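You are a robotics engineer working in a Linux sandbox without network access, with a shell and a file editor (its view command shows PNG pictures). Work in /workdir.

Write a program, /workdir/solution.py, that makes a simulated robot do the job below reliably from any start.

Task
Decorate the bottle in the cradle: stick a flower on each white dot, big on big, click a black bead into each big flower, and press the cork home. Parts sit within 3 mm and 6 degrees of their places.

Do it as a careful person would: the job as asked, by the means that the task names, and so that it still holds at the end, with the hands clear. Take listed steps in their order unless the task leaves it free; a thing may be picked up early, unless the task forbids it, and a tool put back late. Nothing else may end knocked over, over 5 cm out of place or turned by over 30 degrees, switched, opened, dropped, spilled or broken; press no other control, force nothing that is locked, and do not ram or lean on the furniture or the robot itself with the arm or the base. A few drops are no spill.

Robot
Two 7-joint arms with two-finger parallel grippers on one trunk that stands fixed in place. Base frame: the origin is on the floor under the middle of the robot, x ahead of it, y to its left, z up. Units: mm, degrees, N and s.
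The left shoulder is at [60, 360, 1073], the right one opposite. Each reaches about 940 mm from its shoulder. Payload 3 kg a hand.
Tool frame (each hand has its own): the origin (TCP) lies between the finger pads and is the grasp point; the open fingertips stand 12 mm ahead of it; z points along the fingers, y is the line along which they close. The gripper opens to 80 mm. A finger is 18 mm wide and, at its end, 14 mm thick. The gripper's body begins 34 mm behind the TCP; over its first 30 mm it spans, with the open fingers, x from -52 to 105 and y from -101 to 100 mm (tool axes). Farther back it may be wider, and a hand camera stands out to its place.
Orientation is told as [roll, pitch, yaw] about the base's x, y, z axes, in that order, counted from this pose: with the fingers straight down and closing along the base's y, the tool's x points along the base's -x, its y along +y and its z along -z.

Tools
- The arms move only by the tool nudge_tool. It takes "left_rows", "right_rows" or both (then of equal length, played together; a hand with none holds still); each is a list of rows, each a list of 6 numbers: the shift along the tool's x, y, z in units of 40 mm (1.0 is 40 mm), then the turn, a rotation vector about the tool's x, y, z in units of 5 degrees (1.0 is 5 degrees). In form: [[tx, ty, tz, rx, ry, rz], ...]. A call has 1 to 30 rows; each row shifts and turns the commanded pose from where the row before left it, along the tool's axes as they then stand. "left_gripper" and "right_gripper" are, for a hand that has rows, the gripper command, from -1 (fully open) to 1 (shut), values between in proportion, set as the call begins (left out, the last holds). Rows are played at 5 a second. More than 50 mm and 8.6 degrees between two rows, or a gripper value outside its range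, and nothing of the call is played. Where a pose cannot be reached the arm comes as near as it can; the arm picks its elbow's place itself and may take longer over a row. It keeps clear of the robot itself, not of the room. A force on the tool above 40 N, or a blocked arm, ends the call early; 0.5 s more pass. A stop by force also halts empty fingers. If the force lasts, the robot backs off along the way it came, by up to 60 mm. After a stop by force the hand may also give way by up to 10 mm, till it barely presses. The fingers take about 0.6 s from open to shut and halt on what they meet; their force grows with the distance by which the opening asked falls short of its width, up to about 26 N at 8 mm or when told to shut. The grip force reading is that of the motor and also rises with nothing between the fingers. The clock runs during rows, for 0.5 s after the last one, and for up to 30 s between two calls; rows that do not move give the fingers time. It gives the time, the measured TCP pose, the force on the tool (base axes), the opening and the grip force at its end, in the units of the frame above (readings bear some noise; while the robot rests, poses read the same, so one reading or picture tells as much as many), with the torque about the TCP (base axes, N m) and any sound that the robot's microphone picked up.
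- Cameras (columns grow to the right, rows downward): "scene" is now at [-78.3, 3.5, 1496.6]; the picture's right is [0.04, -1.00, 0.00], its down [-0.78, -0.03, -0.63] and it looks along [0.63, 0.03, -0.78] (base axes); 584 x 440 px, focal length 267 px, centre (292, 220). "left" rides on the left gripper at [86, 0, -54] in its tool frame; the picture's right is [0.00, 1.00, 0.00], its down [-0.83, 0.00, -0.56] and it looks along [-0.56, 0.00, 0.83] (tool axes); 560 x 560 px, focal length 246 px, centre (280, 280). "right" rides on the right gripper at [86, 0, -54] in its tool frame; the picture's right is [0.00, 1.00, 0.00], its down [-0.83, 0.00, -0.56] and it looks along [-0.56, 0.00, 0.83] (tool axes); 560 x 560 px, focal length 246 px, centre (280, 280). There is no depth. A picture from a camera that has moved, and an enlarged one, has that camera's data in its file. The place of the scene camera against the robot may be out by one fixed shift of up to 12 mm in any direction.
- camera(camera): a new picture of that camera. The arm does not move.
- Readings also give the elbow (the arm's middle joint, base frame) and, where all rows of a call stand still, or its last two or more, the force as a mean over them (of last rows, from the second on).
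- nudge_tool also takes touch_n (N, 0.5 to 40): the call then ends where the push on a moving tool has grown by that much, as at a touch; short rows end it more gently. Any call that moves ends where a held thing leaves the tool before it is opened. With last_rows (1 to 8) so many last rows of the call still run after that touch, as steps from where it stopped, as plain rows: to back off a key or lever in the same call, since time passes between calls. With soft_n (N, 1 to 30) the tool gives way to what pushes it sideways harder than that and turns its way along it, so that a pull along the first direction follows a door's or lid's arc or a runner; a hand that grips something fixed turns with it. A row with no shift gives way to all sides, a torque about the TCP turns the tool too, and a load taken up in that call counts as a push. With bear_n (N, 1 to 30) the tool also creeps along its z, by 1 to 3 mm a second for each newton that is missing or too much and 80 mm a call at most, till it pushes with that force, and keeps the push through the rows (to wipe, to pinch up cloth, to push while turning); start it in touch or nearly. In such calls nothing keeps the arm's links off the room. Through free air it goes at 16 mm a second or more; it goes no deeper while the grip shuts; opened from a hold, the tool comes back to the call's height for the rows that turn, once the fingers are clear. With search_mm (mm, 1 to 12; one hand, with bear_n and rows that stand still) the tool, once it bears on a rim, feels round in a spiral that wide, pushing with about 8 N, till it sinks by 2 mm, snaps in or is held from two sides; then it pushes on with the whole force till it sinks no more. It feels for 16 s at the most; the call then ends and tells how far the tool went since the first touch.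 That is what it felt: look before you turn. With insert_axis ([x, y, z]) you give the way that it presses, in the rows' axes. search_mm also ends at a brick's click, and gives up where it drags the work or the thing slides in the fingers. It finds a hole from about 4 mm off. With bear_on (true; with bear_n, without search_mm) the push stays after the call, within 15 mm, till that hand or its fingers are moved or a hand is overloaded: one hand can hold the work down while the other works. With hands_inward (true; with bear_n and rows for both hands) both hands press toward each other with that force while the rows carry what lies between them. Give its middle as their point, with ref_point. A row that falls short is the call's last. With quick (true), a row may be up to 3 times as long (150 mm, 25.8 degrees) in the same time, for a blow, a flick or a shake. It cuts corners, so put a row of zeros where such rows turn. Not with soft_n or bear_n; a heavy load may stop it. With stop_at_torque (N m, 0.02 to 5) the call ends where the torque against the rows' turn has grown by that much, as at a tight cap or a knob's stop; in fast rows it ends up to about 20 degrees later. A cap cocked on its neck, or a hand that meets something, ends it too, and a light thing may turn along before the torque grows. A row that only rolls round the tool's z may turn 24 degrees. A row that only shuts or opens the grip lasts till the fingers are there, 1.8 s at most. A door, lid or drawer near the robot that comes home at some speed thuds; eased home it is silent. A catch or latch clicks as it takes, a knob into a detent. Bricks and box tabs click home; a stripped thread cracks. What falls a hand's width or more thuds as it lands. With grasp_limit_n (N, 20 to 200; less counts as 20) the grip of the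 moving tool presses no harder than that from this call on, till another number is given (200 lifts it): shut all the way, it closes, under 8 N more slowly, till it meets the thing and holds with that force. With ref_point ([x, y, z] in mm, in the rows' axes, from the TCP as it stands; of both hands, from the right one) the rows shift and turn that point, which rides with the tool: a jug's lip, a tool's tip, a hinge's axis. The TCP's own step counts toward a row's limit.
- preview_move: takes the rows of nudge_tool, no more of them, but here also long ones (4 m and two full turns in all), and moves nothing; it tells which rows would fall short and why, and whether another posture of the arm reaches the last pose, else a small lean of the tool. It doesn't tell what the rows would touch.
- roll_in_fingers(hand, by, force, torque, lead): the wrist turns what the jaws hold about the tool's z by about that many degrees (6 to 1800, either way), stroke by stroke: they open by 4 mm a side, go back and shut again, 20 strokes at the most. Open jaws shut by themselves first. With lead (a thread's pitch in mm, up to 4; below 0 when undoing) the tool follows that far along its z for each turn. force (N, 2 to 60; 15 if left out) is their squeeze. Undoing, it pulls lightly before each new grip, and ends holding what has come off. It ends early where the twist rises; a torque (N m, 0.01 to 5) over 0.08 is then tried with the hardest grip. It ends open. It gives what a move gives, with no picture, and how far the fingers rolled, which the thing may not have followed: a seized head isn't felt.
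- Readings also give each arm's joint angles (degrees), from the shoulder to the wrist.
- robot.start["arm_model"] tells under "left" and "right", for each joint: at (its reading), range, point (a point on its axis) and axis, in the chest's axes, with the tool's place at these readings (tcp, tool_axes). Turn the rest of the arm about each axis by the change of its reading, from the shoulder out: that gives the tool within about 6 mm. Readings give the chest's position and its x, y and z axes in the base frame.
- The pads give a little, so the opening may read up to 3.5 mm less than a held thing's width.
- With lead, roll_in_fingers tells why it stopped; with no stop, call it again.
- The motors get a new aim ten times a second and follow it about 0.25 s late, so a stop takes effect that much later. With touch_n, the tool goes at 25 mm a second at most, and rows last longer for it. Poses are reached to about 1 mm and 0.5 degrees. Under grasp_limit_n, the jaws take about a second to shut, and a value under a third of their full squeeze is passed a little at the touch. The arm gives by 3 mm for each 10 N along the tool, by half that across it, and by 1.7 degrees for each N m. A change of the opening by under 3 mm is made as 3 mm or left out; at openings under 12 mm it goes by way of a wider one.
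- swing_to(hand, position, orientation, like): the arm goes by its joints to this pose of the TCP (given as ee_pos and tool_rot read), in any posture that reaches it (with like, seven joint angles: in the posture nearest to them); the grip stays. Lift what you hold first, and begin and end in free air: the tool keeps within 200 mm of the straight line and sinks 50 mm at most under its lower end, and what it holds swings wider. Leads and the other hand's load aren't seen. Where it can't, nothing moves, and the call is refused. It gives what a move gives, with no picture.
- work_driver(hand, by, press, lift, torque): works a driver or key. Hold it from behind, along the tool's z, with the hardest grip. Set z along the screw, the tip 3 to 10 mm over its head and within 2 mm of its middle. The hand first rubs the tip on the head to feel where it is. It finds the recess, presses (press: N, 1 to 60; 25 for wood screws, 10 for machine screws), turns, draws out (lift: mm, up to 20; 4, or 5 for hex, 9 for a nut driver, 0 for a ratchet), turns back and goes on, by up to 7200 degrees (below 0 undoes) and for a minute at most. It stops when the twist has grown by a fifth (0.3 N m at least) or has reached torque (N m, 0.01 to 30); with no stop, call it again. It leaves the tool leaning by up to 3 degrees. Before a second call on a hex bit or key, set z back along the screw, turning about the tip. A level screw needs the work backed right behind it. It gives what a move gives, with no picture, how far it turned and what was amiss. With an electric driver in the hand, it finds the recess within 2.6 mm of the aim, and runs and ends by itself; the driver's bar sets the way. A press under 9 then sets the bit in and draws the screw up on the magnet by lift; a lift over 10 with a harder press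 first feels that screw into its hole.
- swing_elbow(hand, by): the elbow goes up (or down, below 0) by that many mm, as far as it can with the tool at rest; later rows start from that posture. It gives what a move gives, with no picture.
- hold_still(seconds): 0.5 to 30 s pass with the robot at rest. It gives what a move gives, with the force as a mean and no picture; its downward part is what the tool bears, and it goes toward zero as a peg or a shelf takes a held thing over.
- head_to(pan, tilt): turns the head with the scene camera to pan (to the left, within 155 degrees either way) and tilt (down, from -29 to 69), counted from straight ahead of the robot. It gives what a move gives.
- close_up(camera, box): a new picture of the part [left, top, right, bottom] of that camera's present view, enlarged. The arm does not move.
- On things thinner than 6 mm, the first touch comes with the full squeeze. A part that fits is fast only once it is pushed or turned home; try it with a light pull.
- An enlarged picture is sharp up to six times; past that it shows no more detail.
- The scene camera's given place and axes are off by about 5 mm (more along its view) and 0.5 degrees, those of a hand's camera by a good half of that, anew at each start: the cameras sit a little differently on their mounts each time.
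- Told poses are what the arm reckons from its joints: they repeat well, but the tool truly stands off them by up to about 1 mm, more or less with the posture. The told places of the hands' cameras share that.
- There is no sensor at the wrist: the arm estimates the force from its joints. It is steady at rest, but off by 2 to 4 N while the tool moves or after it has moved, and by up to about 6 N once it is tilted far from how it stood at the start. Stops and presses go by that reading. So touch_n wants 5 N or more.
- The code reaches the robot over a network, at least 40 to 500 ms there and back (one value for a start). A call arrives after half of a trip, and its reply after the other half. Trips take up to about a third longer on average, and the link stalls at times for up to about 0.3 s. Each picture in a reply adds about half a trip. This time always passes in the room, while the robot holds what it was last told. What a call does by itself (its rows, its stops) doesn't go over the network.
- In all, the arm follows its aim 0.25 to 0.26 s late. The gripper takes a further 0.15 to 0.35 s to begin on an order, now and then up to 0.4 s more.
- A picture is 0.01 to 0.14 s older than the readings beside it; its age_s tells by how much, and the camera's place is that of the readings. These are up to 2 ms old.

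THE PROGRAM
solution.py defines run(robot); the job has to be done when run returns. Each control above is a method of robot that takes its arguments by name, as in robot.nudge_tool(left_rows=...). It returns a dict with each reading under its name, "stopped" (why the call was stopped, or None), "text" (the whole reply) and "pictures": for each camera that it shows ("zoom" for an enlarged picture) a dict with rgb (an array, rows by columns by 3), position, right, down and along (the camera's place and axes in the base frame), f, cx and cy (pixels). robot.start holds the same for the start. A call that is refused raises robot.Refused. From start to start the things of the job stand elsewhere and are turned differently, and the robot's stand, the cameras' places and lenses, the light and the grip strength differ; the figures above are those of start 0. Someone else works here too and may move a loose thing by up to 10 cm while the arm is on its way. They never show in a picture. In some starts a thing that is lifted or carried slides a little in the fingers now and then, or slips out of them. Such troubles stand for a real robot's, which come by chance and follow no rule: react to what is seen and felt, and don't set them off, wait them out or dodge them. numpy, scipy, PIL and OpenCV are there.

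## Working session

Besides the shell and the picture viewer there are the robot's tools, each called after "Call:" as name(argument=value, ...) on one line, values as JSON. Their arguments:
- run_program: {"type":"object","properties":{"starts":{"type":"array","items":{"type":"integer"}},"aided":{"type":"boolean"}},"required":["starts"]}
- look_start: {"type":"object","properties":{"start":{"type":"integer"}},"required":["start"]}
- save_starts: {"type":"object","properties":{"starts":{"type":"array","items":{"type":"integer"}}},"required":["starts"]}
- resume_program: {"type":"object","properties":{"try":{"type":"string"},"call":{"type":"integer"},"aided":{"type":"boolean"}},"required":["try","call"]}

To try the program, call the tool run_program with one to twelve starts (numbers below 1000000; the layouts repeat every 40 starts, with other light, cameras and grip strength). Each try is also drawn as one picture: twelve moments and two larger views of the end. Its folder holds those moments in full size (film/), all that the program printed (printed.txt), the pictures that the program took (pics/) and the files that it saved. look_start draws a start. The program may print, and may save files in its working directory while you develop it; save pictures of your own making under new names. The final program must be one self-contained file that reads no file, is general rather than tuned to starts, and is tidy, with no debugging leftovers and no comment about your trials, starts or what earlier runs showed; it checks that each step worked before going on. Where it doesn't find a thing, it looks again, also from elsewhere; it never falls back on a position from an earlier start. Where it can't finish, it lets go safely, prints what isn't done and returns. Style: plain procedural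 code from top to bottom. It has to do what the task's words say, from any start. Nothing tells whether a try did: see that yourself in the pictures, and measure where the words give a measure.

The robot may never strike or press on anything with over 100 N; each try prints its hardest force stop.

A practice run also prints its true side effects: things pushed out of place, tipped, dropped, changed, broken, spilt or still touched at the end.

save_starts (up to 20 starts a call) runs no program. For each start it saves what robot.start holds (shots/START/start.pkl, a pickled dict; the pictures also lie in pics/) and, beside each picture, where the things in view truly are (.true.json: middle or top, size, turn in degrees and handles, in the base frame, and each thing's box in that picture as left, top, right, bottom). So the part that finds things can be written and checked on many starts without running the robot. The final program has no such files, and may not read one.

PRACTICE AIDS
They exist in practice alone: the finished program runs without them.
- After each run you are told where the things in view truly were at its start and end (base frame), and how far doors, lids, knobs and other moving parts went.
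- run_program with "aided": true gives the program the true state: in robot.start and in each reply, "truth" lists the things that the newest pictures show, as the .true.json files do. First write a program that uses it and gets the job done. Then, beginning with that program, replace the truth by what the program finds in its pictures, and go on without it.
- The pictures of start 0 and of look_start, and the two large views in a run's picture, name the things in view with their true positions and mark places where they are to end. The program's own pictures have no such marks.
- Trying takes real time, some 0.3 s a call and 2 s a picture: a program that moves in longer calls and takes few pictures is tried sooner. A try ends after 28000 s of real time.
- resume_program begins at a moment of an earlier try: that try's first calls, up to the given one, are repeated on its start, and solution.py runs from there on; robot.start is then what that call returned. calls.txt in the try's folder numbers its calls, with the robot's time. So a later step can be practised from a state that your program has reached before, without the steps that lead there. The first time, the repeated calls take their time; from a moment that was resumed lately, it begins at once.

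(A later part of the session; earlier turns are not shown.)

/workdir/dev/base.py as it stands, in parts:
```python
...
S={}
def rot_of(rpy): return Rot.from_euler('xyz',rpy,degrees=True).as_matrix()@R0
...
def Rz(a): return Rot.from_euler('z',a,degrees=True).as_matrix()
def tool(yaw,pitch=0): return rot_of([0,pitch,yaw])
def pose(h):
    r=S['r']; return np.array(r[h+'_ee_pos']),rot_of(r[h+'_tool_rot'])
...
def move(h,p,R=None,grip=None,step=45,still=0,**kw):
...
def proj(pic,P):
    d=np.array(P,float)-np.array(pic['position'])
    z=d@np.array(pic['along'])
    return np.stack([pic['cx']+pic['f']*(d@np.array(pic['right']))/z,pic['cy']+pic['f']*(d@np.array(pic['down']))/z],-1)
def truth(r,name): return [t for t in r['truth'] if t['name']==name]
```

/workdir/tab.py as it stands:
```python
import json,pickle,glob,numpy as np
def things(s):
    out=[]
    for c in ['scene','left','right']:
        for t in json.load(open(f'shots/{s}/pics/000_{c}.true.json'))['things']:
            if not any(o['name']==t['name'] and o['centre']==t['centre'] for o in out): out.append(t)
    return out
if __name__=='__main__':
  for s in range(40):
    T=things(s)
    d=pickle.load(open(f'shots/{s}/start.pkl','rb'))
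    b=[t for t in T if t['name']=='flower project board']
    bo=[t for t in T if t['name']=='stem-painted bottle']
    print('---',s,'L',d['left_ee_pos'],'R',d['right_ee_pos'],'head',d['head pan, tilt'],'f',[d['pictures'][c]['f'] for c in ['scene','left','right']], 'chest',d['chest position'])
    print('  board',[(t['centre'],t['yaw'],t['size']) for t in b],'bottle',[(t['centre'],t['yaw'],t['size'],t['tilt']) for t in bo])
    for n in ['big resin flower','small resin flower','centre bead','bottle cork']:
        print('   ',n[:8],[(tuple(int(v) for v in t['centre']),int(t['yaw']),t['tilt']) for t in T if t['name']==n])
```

View /workdir/pics/m.png

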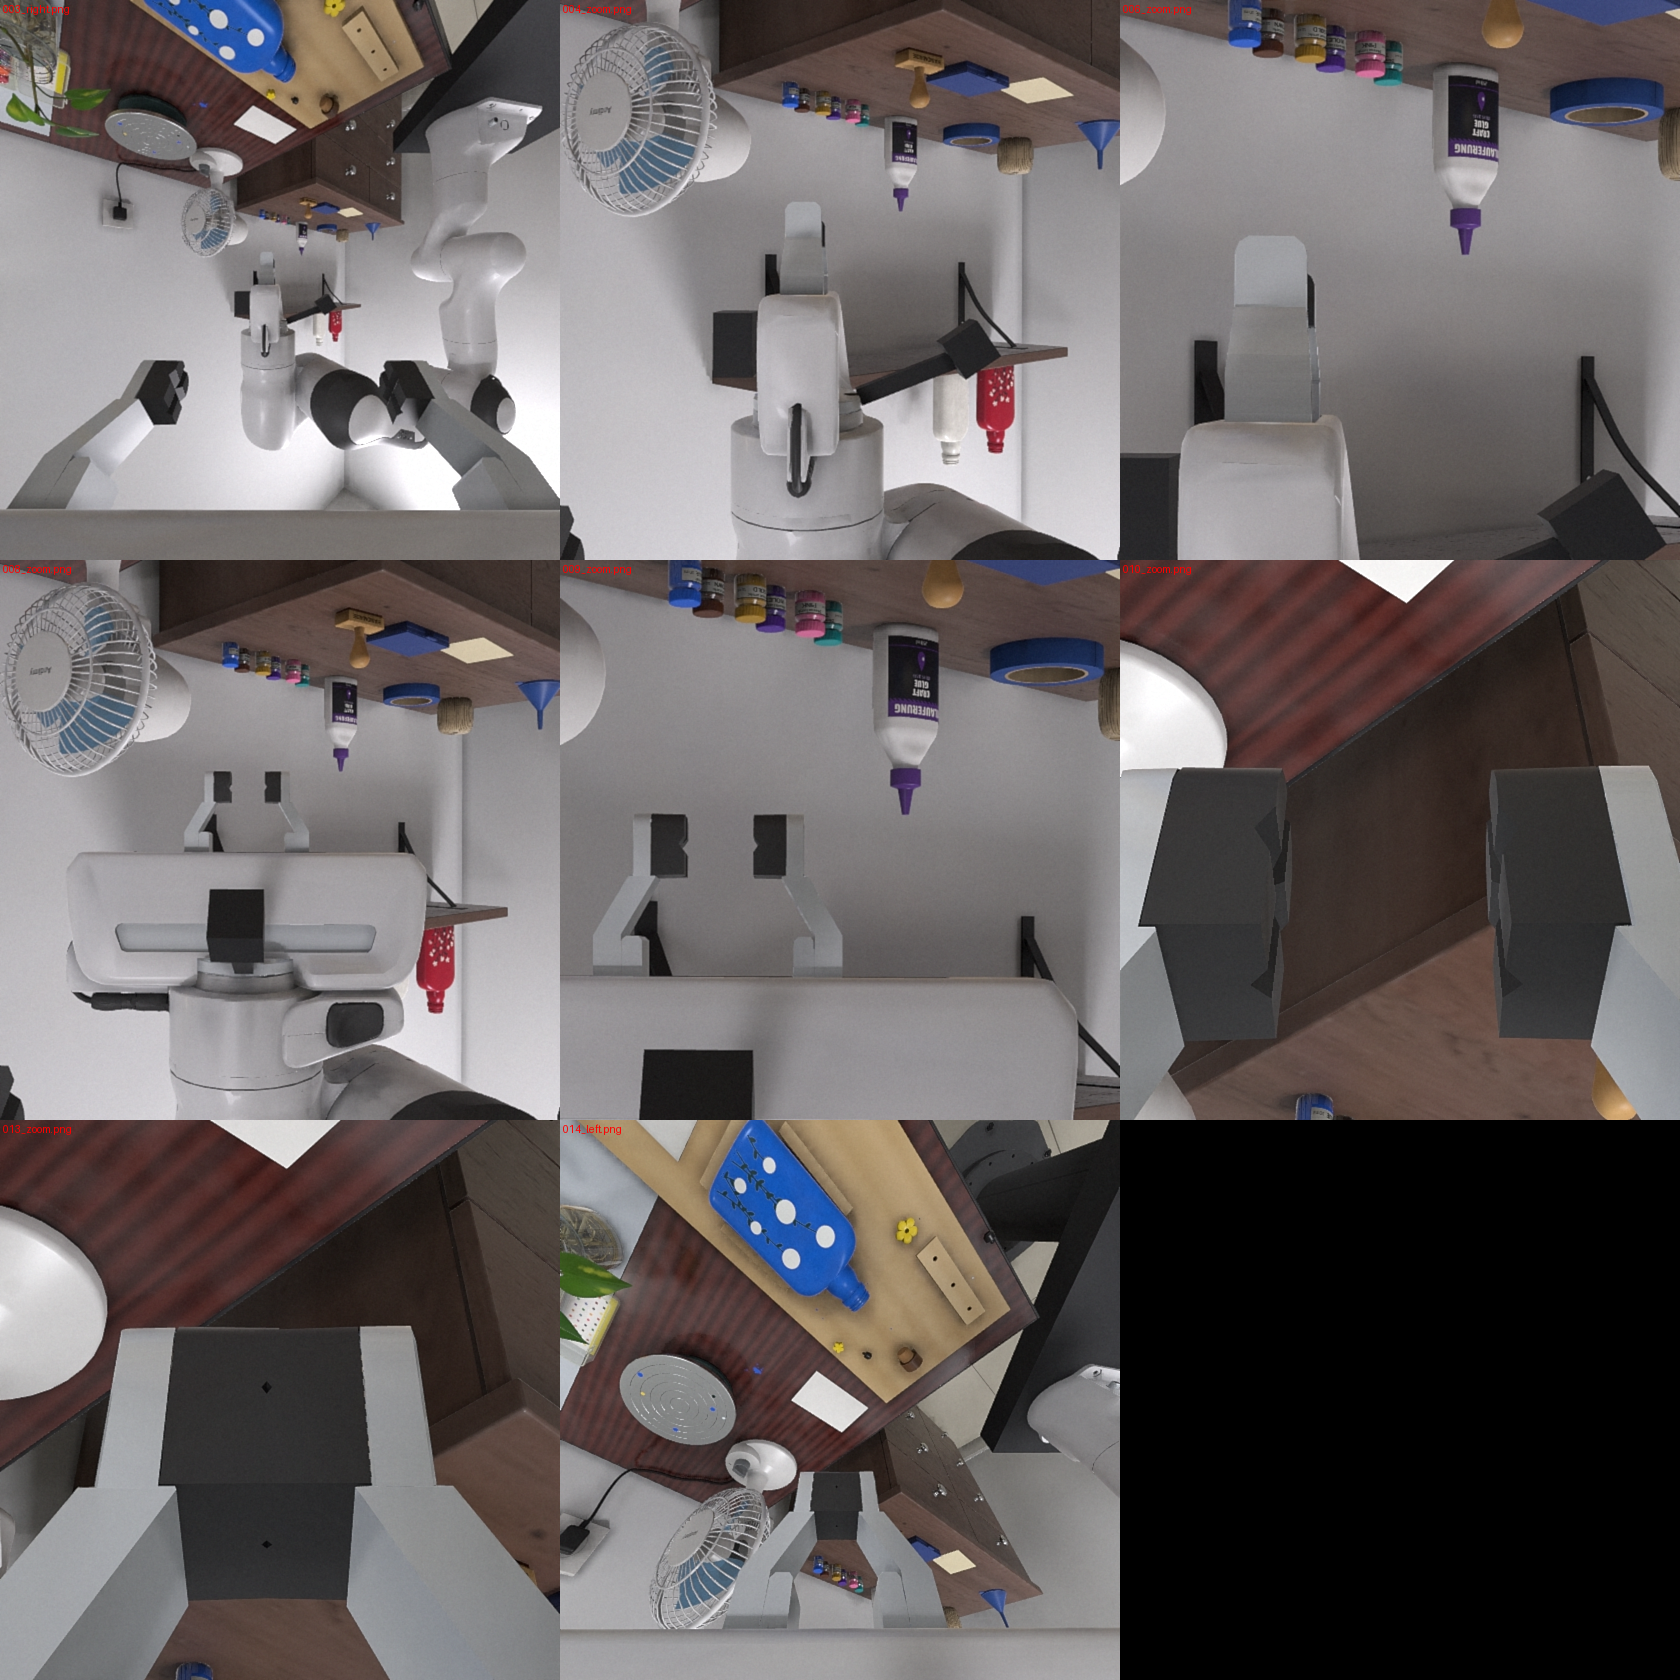

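```bash
cd /workdir; cat > dev/ex3.py <<'E'
def run(robot):
    S['robot']=robot;S['r']=robot.start
    h='right'
    move(h,[560,-500,900],tool(0),grip=1)
    for k in range(3):
        S['r']=r=robot.nudge_tool(right_rows=[[0]*6]); print('zero',r['t'],r['right_ee_pos'],r['right_tool_rot'])
    for k in range(6):
        S['r']=r=robot.nudge_tool(right_rows=[[0.005,0,0,0,0,0]]); print('+0.2',r['t'],r['right_ee_pos'],r['right_tool_rot'])
    for k in range(3):
        S['r']=r=robot.hold_still(seconds=1); print('hold',r['t'],r['right_ee_pos'],r['right_tool_rot'])
    for k in range(4):
        S['r']=r=robot.nudge_tool(right_rows=[[0,0.01,0,0,0,0],[0]*6,[0]*6]); print('+0.4y',r['t'],r['right_ee_pos'],r['right_tool_rot'])
    def probe(yaw,pitch,x=560):
        R=tool(yaw,pitch)
        move(h,[x,-500,870],R)
        r=move(h,[x,-500,755],R,touch_n=6,step=10)
        print('PROBE',yaw,pitch,'height',r['right_ee_pos'][2]-760,r['right_tool_rot'],r['right_wrist_torque'],r['right_joint angles'])
        move(h,[x,-500,870],R)
    for p in [0,-15,-25,-35,15,30]: probe(0,p)
    move(h,[560,-500,900],tool(90,0))
    move(h,[560,-500,900],tool(170,0))
    for p in [30,40,50,60,70]: probe(170,p,660)
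E
cat dev/base.py dev/ex3.py > solution.py
```

```text
(no output)
```

Call:
run_program(starts=[7])

```text
start 7: the program ran to its end; ended at 88 s after 52 calls; force stops 0; side effects: none; picture: runs/007_start7/film.png
truly, at the start (base frame, mm): big resin flower middle [465.0, -189.0, 773.0], turned 104.0 degrees; big resin flower middle [434.0, -86.0, 764.0], turned 150.0 degrees; big resin flower middle [495.0, -369.0, 764.0], turned 119.0 degrees; small resin flower middle [581.0, -196.0, 775.0], turned -100.0 degrees; small resin flower middle [516.0, -13.0, 773.0], turned -46.0 degrees; small resin flower middle [434.0, -24.0, 764.0], turned 104.0 degrees; centre bead middle [541.0, 253.0, 775.0], turned -139.0 degrees; centre bead middle [541.0, 151.0, 775.0], turned -158.0 degrees; centre bead middle [654.0, 240.0, 775.0], turned -117.0 degrees; bottle cork middle [604.0, 226.0, 785.0], turned -180.0 degrees; money plant middle [811.0, -206.0, 842.0], turned -90.0 degrees; plant jar middle [796.0, -193.0, 804.0], turned -90.0 degrees; stem-painted bottle middle [600.0, 7.0, 791.0], turned 0.0 degrees; red paint pot middle [866.0, -248.0, 781.0], turned 45.0 degrees; flowered bottle middle [845.0, -337.0, 782.0], turned 15.0 degrees; magenta paint pot middle [867.0, -221.0, 781.0], turned 40.0 degrees
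truly, at the end (base frame, mm): big resin flower middle [465.0, -189.0, 773.0], turned 104.0 degrees; big resin flower middle [434.0, -86.0, 764.0], turned 150.0 degrees; small resin flower middle [581.0, -196.0, 775.0], turned -100.0 degrees; small resin flower middle [516.0, -13.0, 773.0], turned -46.0 degrees; small resin flower middle [434.0, -24.0, 764.0], turned 104.0 degrees; centre bead middle [541.0, 253.0, 775.0], turned -139.0 degrees; centre bead middle [541.0, 151.0, 775.0], turned -158.0 degrees; centre bead middle [654.0, 240.0, 775.0], turned -117.0 degrees; bottle cork middle [604.0, 226.0, 785.0], turned -180.0 degrees; painting sponge middle [740.0, -625.0, 775.0]; flowered bottle middle [845.0, -337.0, 782.0], turned 15.0 degrees; paint dish middle [860.0, -620.0, 775.0], turned -90.0 degrees; round brush middle [965.0, -497.0, 763.0], turned 143.0 degrees; plant jar middle [796.0, -193.0, 804.0], turned -90.0 degrees; money plant middle [811.0, -206.0, 842.0], turned -90.0 degrees; leaf green paint pot middle [893.0, -248.0, 781.0], turned -15.0 degrees
] open 0.0 g 15.9 []
stopped stopped in row 11 (right hand): the force on the tool changed by as much as was asked; the commanded pose now lies on the row's line, as far along as the tool got
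right t 73.0 to [ 660 -500  755] err [ 0.5 -0.1 19.9] rot err 0.28 F [0.0, -0.5, -1.0] open 0.0 g 16.3 []
PROBE 170 30 height 14.899999999999977 [0.3, 29.9, 170.2] [0.29, -0.05, -0.24] [-12.2, 40.0, -5.3, 125.5, -21.2, -16.3, -163.5]
right t 74.2 to [ 660 -500  870] err [-0.5 -0.5 -0.3] rot err 0.14 F [0.7, -0.4, 0.4] open 0.0 g 16.5 []
right t 75.1 to [ 660 -500  870] err [ 0.2 -0.3  0. ] rot err 0.32 F [-1.6, -0.5, 0.1] open 0.0 g 17.1 []
stopped stopped in row 11 (right hand): the force on the tool changed by as much as was asked; the commanded pose now lies on the row's line, as far along as the tool got
right t 79.9 to [ 660 -500  755] err [ 0.9  0.5 20. ] rot err 0.28 F [-0.5, 0.0, 1.1] open 0.0 g 16.3 []
PROBE 170 40 height 15.0 [0.0, 40.2, 170.2] [0.13, 0.18, -0.51] [-6.8, 44.5, -10.5, 127.0, -15.9, -32.5, -165.2]
right t 81.0 to [ 660 -500  870] err [-0.8 -0.5 -0.3] rot err 0.29 F [-1.2, 0.6, -0.6] open 0.0 g 16.4 []
right t 82.2 to [ 660 -500  870] err [0.3 0.1 0.2] rot err 3.71 F [0.8, 0.5, -0.6] open 0.0 g 16.7 []
right t 83.0 to [ 660 -500  755] err [  0.5   0.2 112.2] rot err 3.61 F [0.3, -0.7, -0.7] open 0.0 g 16.3 []
PROBE 170 50 height 107.20000000000005 [-0.3, 46.4, 169.7] [0.19, 0.06, -0.39] [-22.7, 31.7, 9.3, 134.9, -0.3, -32.4, -186.3]
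right t 83.8 to [ 660 -500  870] err [ 0.5  0.  -2.8] rot err 3.71 F [-0.5, -0.2, -0.8] open 0.0 g 16.8 []
right t 84.5 to [ 660 -500  870] err [ 0.5  0.  -2.8] rot err 13.70 F [-0.4, -0.4, -0.9] open 0.0 g 16.8 []
right t 85.3 to [ 660 -500  755] err [5.000e-01 1.000e-01 1.111e+02] rot err 13.70 F [-0.2, -0.1, -0.2] open 0.0 g 16.8 []
PROBE 170 60 height 106.10000000000002 [-0.3, 46.3, 169.6] [0.14, 0.06, -0.53] [-22.6, 31.8, 9.1, 134.9, -0.4, -32.4, -186.2]
right t 86.0 to [ 660 -500  870] err [ 0.5  0.1 -3.7] rot err 13.70 F [-0.2, -0.2, -0.2] open 0.0 g 16.6 []
right t 86.8 to [ 660 -500  870] err [ 0.5  0.1 -3.7] rot err 23.70 F [-0.4, 0.0, -0.1] open 0.0 g 17.1 []
right t 87.6 to [ 660 -500  755] err [1.400e+00 1.000e-01 1.103e+02] rot err 23.70 F [-0.6, 0.0, 0.4] open 0.0 g 16.8 []
PROBE 170 70 height 105.29999999999995 [-0.3, 46.3, 169.6] [0.2, 0.19, -0.46] [-22.5, 32.1, 9.1, 134.6, -0.4, -32.4, -186.2]
right t 88.4 to [ 660 -500  870] err [ 1.5  0.1 -4.4] rot err 23.70 F [-0.5, 0.0, 0.5] open 0.0 g 16.8 []
```

```bash
cd /workdir; grep -E '^(zero|\+|hold|PROBE)' runs/007_start7/printed.txt; grep -A1 -B1 'PROBE 0 0' runs/007_start7/printed.txt
```

```text
zero 2.7 [560.1, -500.3, 900.3] [0.1, 0.1, 0.0]
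zero 3.5 [560.2, -500.2, 900.4] [0.1, 0.1, 0.0]
zero 4.3 [560.2, -500.2, 900.4] [0.1, 0.1, 0.0]
+0.2 5.1 [560.2, -500.2, 900.4] [0.1, 0.1, 0.0]
+0.2 5.9 [560.2, -500.2, 900.3] [0.1, 0.1, 0.0]
+0.2 6.6 [560.2, -500.2, 900.3] [0.1, 0.1, 0.0]
+0.2 7.4 [559.2, -500.3, 900.2] [0.1, 0.1, 0.0]
+0.2 8.2 [559.2, -500.2, 900.2] [0.1, 0.1, 0.0]
+0.2 8.9 [559.2, -500.2, 900.1] [0.1, 0.1, 0.0]
hold 10.5 [559.2, -500.2, 900.2] [0.1, 0.1, 0.0]
hold 12.1 [559.2, -500.2, 900.2] [0.1, 0.1, 0.0]
hold 13.6 [559.2, -500.2, 900.2] [0.1, 0.1, 0.0]
+0.4y 14.8 [559.2, -500.2, 900.2] [0.1, 0.1, 0.0]
+0.4y 16.0 [559.5, -499.2, 900.2] [0.1, 0.1, 0.0]
+0.4y 17.2 [559.5, -499.2, 900.2] [0.1, 0.1, 0.0]
+0.4y 18.3 [559.5, -499.2, 900.2] [0.1, 0.1, 0.0]
PROBE 0 0 height 12.100000000000023 [0.1, 0.1, 0.0] [0.0, -0.05, -0.31] [-10.3, 28.5, -4.6, 131.6, 6.4, 20.3, -20.3]
PROBE 0 -15 height 14.100000000000023 [0.1, -14.8, 0.0] [0.07, -0.15, -0.1] [-22.1, 28.7, 9.2, 138.6, 23.8, -1.5, -38.4]
PROBE 0 -25 height 14.799999999999955 [0.0, -25.0, -0.3] [0.5, 0.25, -0.26] [-49.9, 38.2, 39.8, 138.8, 45.4, -20.5, -68.0]
PROBE 0 -35 height 15.200000000000045 [0.0, -35.1, 0.1] [0.04, 0.11, -0.25] [-56.1, 43.6, 38.5, 144.2, 13.1, -32.9, -46.3]
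PROBE 0 15 height 13.899999999999977 [-0.1, 15.0, 0.2] [0.01, -0.12, -0.08] [-16.0, 31.6, 1.2, 120.8, -6.8, 42.3, -9.5]
PROBE 0 30 height 15.0 [0.0, 29.9, -0.3] [-0.38, -0.48, 0.12] [-14.0, 38.2, 0.5, 107.9, -7.7, 63.3, -8.0]
PROBE 170 30 height 14.899999999999977 [0.3, 29.9, 170.2] [0.29, -0.05, -0.24] [-12.2, 40.0, -5.3, 125.5, -21.2, -16.3, -163.5]
PROBE 170 40 height 15.0 [0.0, 40.2, 170.2] [0.13, 0.18, -0.51] [-6.8, 44.5, -10.5, 127.0, -15.9, -32.5, -165.2]
PROBE 170 50 height 107.20000000000005 [-0.3, 46.4, 169.7] [0.19, 0.06, -0.39] [-22.7, 31.7, 9.3, 134.9, -0.3, -32.4, -186.3]
PROBE 170 60 height 106.10000000000002 [-0.3, 46.3, 169.6] [0.14, 0.06, -0.53] [-22.6, 31.8, 9.1, 134.9, -0.4, -32.4, -186.2]
PROBE 170 70 height 105.29999999999995 [-0.3, 46.3, 169.6] [0.2, 0.19, -0.46] [-22.5, 32.1, 9.1, 134.6, -0.4, -32.4, -186.2]
right t 23.9 to [ 560 -500  755] err [-0.2 -0.6 17.1] rot err 0.14 F [-0.7, 0.5, 2.1] open 0.0 g 16.9 []
PROBE 0 0 height 12.100000000000023 [0.1, 0.1, 0.0] [0.0, -0.05, -0.31] [-10.3, 28.5, -4.6, 131.6, 6.4, 20.3, -20.3]
right t 25.1 to [ 560 -500  870] err [-0.7  0.5 -0.5] rot err 0.59 F [0.4, 0.8, -0.3] open 0.0 g 16.6 []
```

```bash
cd /workdir; cat > t1.py <<'E'
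import sys; sys.path.insert(0,'dev')
from base import *
from tab import things
from PIL import Image
np.set_printoptions(precision=2,suppress=True,linewidth=200)
for s in range(6):
    d=pickle.load(open(f'shots/{s}/start.pkl','rb'))
    for h in ['left','right']:
        p=np.array(d[h+'_ee_pos']);R=rot_of(d[h+'_tool_rot']);c=d['pictures'][h]
        C=np.array([c['right'],c['down'],c['along']]).T
        print(s,h,R.T@(np.array(c['position'])-p),np.degrees(Rot.from_matrix(R.T@C).as_euler('xyz')),c['f'],c['cx'],c['cy'])
W=Image.new('RGB',(560*3,260*4))
for i in range(12):
    d=pickle.load(open(f'shots/{i+2}/start.pkl','rb'))
    W.paste(Image.fromarray(d['pictures']['left' if i%2 else 'right']['rgb'][300:]),((i%3)*560,(i//3)*260))
W.save('pics/m.png')
import collections
A=collections.defaultdict(list)
for s in range(40):
    T=things(s)
    ck=[t for t in T if t['name']=='bottle cork'][0]
    bo=[t for t in T if t['name']=='stem-painted bottle']
    if not bo: continue
    bo=bo[0]; Q=Rz(bo['yaw']-90)
    for t in T: A[t['name']].append(list(Q.T@(np.array(t['centre'])-[bo['centre'][0],bo['centre'][1],0]))+(t.get('size') or [0,0,0])+[t.get('yaw',0)-bo['yaw']+90])
for k,v in A.items():
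    v=np.array(v); print(k,len(v),np.round(v.min(0)[:3]),np.round(v.max(0)[:3]),v[0,3:])
E
python3 t1.py
```

```text
0 left [ 86.71  -0.3  -54.25] [-34.17  -0.13  90.  ] 246.5 280.0 280.0
0 right [ 85.4   -0.15 -52.4 ] [-34.24  -0.16  90.06] 246.5 280.0 280.0
1 left [ 85.8   0.  -54.3] [-34.17   0.07  89.99] 246.5 280.0 280.0
1 right [ 87.11   0.3  -53.15] [-34.14   0.06  89.99] 246.5 280.0 280.0
2 left [ 86.5  -0.1 -53.9] [-34.21   0.06  90.07] 246.5 280.0 280.0
2 right [ 85.7  -0.8 -52.6] [-34.2    0.07  90.12] 246.5 280.0 280.0
3 left [ 86.1   0.1 -54.3] [-34.2    0.    89.92] 246.5 280.0 280.0
3 right [ 86.3   -0.65 -53.1 ] [-34.21  -0.    90.01] 246.5 280.0 280.0
4 left [ 86.5  -0.5 -54.1] [-34.17  -0.02  90.03] 246.5 280.0 280.0
4 right [ 85.6   0.3 -52.7] [-34.14  -0.06  89.98] 246.5 280.0 280.0
5 left [ 86.51   0.35 -53.95] [-34.24   0.03  90.03] 246.5 280.0 280.0
5 right [ 86.59  -0.6  -53.05] [-34.26   0.11  90.06] 246.5 280.0 280.0
big resin flower 117 [-153. -168.  764.] [412.  74. 775.] [ 27.  26.   9. -65.]
small resin flower 114 [-139. -173.  764.] [410.  75. 775.] [ 17.  16.   9. -15.]
centre bead 99 [-282. -172.  766.] [199.  73. 776.] [ 12.  12.  16. -74.]
bottle cork 39 [-219.    4.  785.] [-218.    5.  785.] [ 32.  32.  35. -89.]
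fan vanes 27 [-172.  391.  959.] [-171.  392.  959.] [ 0.  0.  0. 45.]
stem-painted bottle 39 [  0.   0. 791.] [  0.   0. 791.] [103.  44. 205.  90.]
test card 33 [-203.  170.  760.] [-202.  170.  760.] [125.  80.   1.   5.]
flower project board 26 [ 27. -30. 776.] [ 28. -29. 776.] [600. 240.  33.   0.]
banding wheel plate 26 [ -3. 320. 809.] [ -2. 320. 809.] [ 0.  0.  0. 45.]
money plant 18 [213. 210. 842.] [214. 211. 842.] [217. 137. 155.   0.]
banding wheel 14 [ -3. 320. 777.] [ -2. 320. 777.] [136. 136.  35.   0.]
fan 17 [-223.  403.  909.] [-222.  404.  909.] [200. 199. 299.  76.]
fan speed dial 13 [-161.  388.  807.] [-161.  388.  807.] [ 0.  0.  0. 45.]
plant jar 9 [199. 196. 804.] [200. 197. 804.] [69. 69. 88.  0.]
red paint pot 3 [255. 266. 781.] [255. 266. 781.] [ 26.  26.  32. 135.]
flowered bottle 3 [344. 245. 782.] [344. 245. 782.] [103.  44. 205. 105.]
magenta paint pot 3 [228. 267. 781.] [228. 267. 781.] [ 26.  26.  32. 130.]
```

View /workdir/pics/m.png

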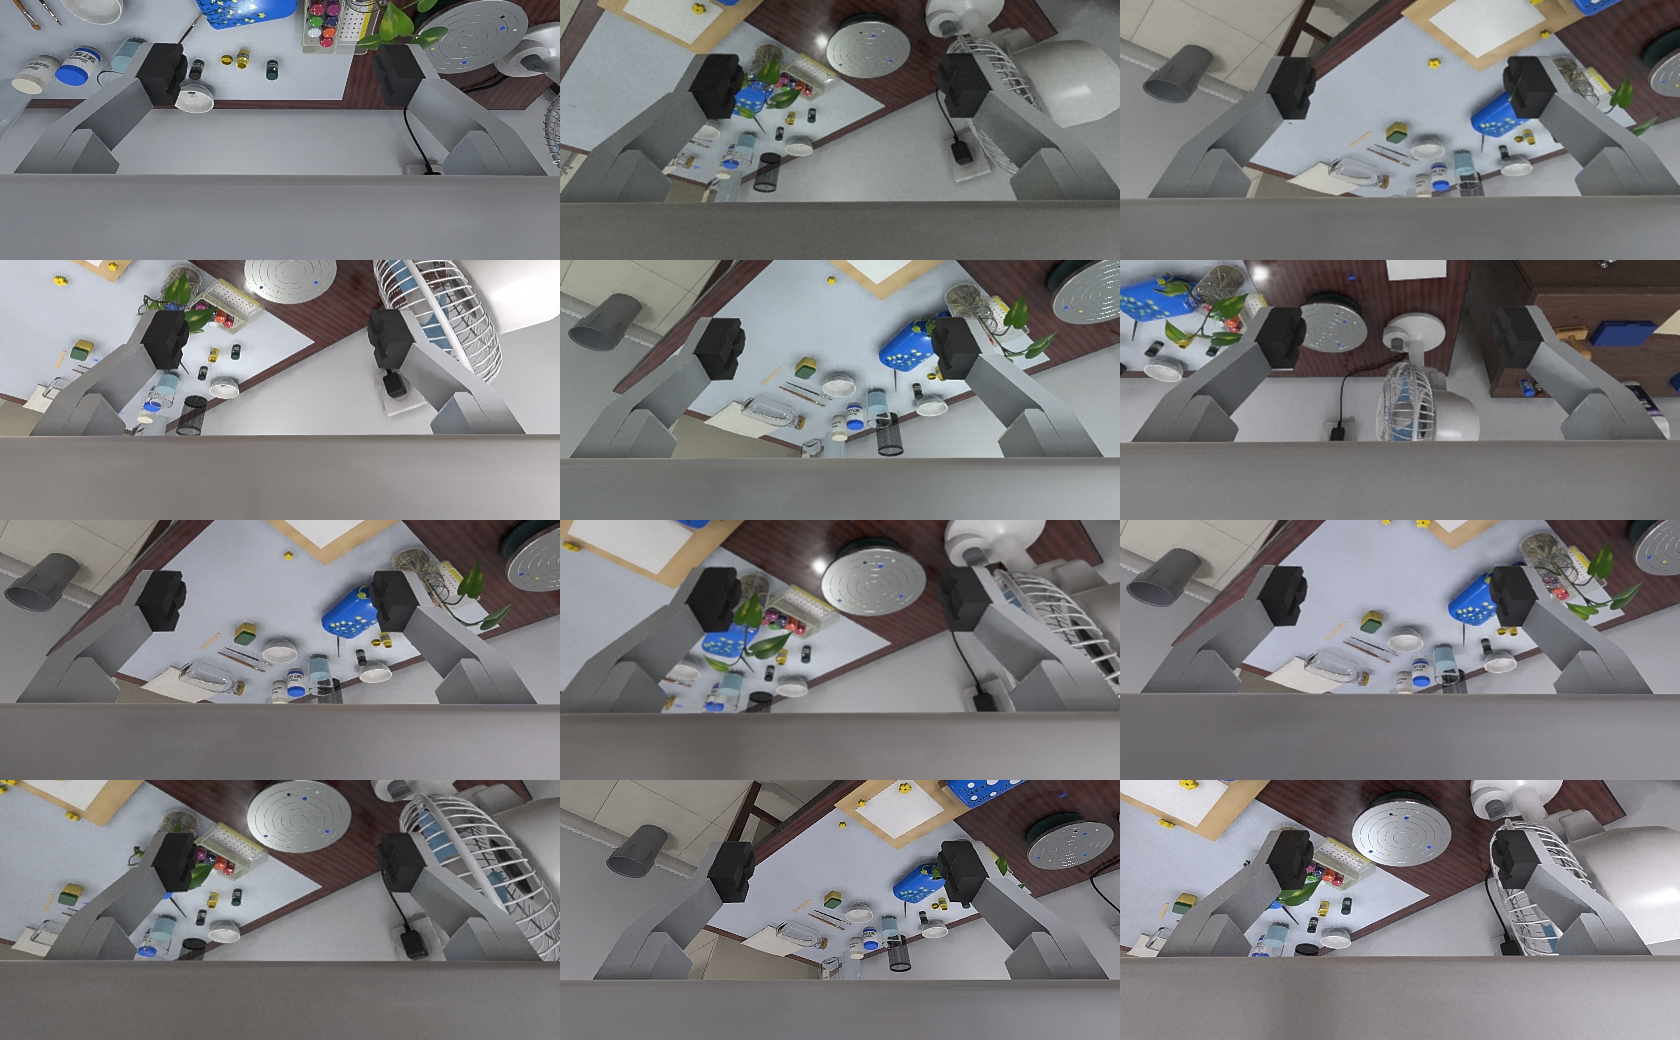

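```bash
cd /workdir; cat > dev/ex4.py <<'E'
D=[]
def snap(h,tag,box=None):
    r=S['robot'].camera(camera=h) if box is None else S['robot'].close_up(camera=h,box=[int(b) for b in box])
    pic=r['pictures'][h if box is None else 'zoom']
    p,R=pose(h)
    D.append(dict(h=h,tag=tag,pic=pic,p=p,R=R,open=S['r'][h+'_opening'],q=S['r'][h+'_joint angles']))
    return pic
def run(robot):
    S['robot']=robot;S['r']=robot.start
    ck=truth(robot.start,'bottle cork')[0]
    yaw=ck['yaw']+90
    B=np.array(ck['centre'])+Rz(yaw)@[185,-4.5,28]
    cam=np.array([86,0,-54.]); al=np.array([-.5631,0,.8264])
    for h in ['left','right']:
        home=pose(h)
        snap(h,'open'); snap(h,'openL',[110,320,204,414]); snap(h,'openR',[356,320,450,414])
        sg=1 if h=='left' else -1
        for (y,pt,d,off) in [(0,20,220,(0,0)),(0,0,220,(0,0)),(45,20,200,(0,0)),(80,10,200,(0,0)),(0,30,170,(0,0)),(-45,20,200,(0,0)),(-90,10,200,(0,0)),(-135,0,200,(0,0)),(-90,0,170,(0,0)),(-45,20,200,(0,130)),(-45,20,200,(0,-130)),(-45,20,200,(-130,0)),(0,20,330,(0,0))]:
            R=tool(y*sg,pt)
            p=B-R@(cam+al*d)+R@[off[0],off[1],0]*np.array([1,1,0])
            move(h,p,R,grip=-1,still=2)
            pic=snap(h,'dots')
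            u,v=proj(pic,B); w=60*246/d
            snap(h,'dotsz',[max(0,u-w),max(0,v-w),min(560,u+w),min(560,v+w)])
        R=tool(0,0)
        move(h,B+Rz(yaw)@[200,-30,30],R,grip=1,still=4)
        snap(h,'shut',[233,330,327,424])
        move(h,pose(h)[0],R,grip=0.3,still=4)
        snap(h,'half',[210,310,350,450])
        move(h,home[0],home[1],grip=-1)
    pickle.dump(D,open('calib.pkl','wb'))
E
cat dev/base.py dev/ex4.py > solution.py
```

```text
(no output)
```

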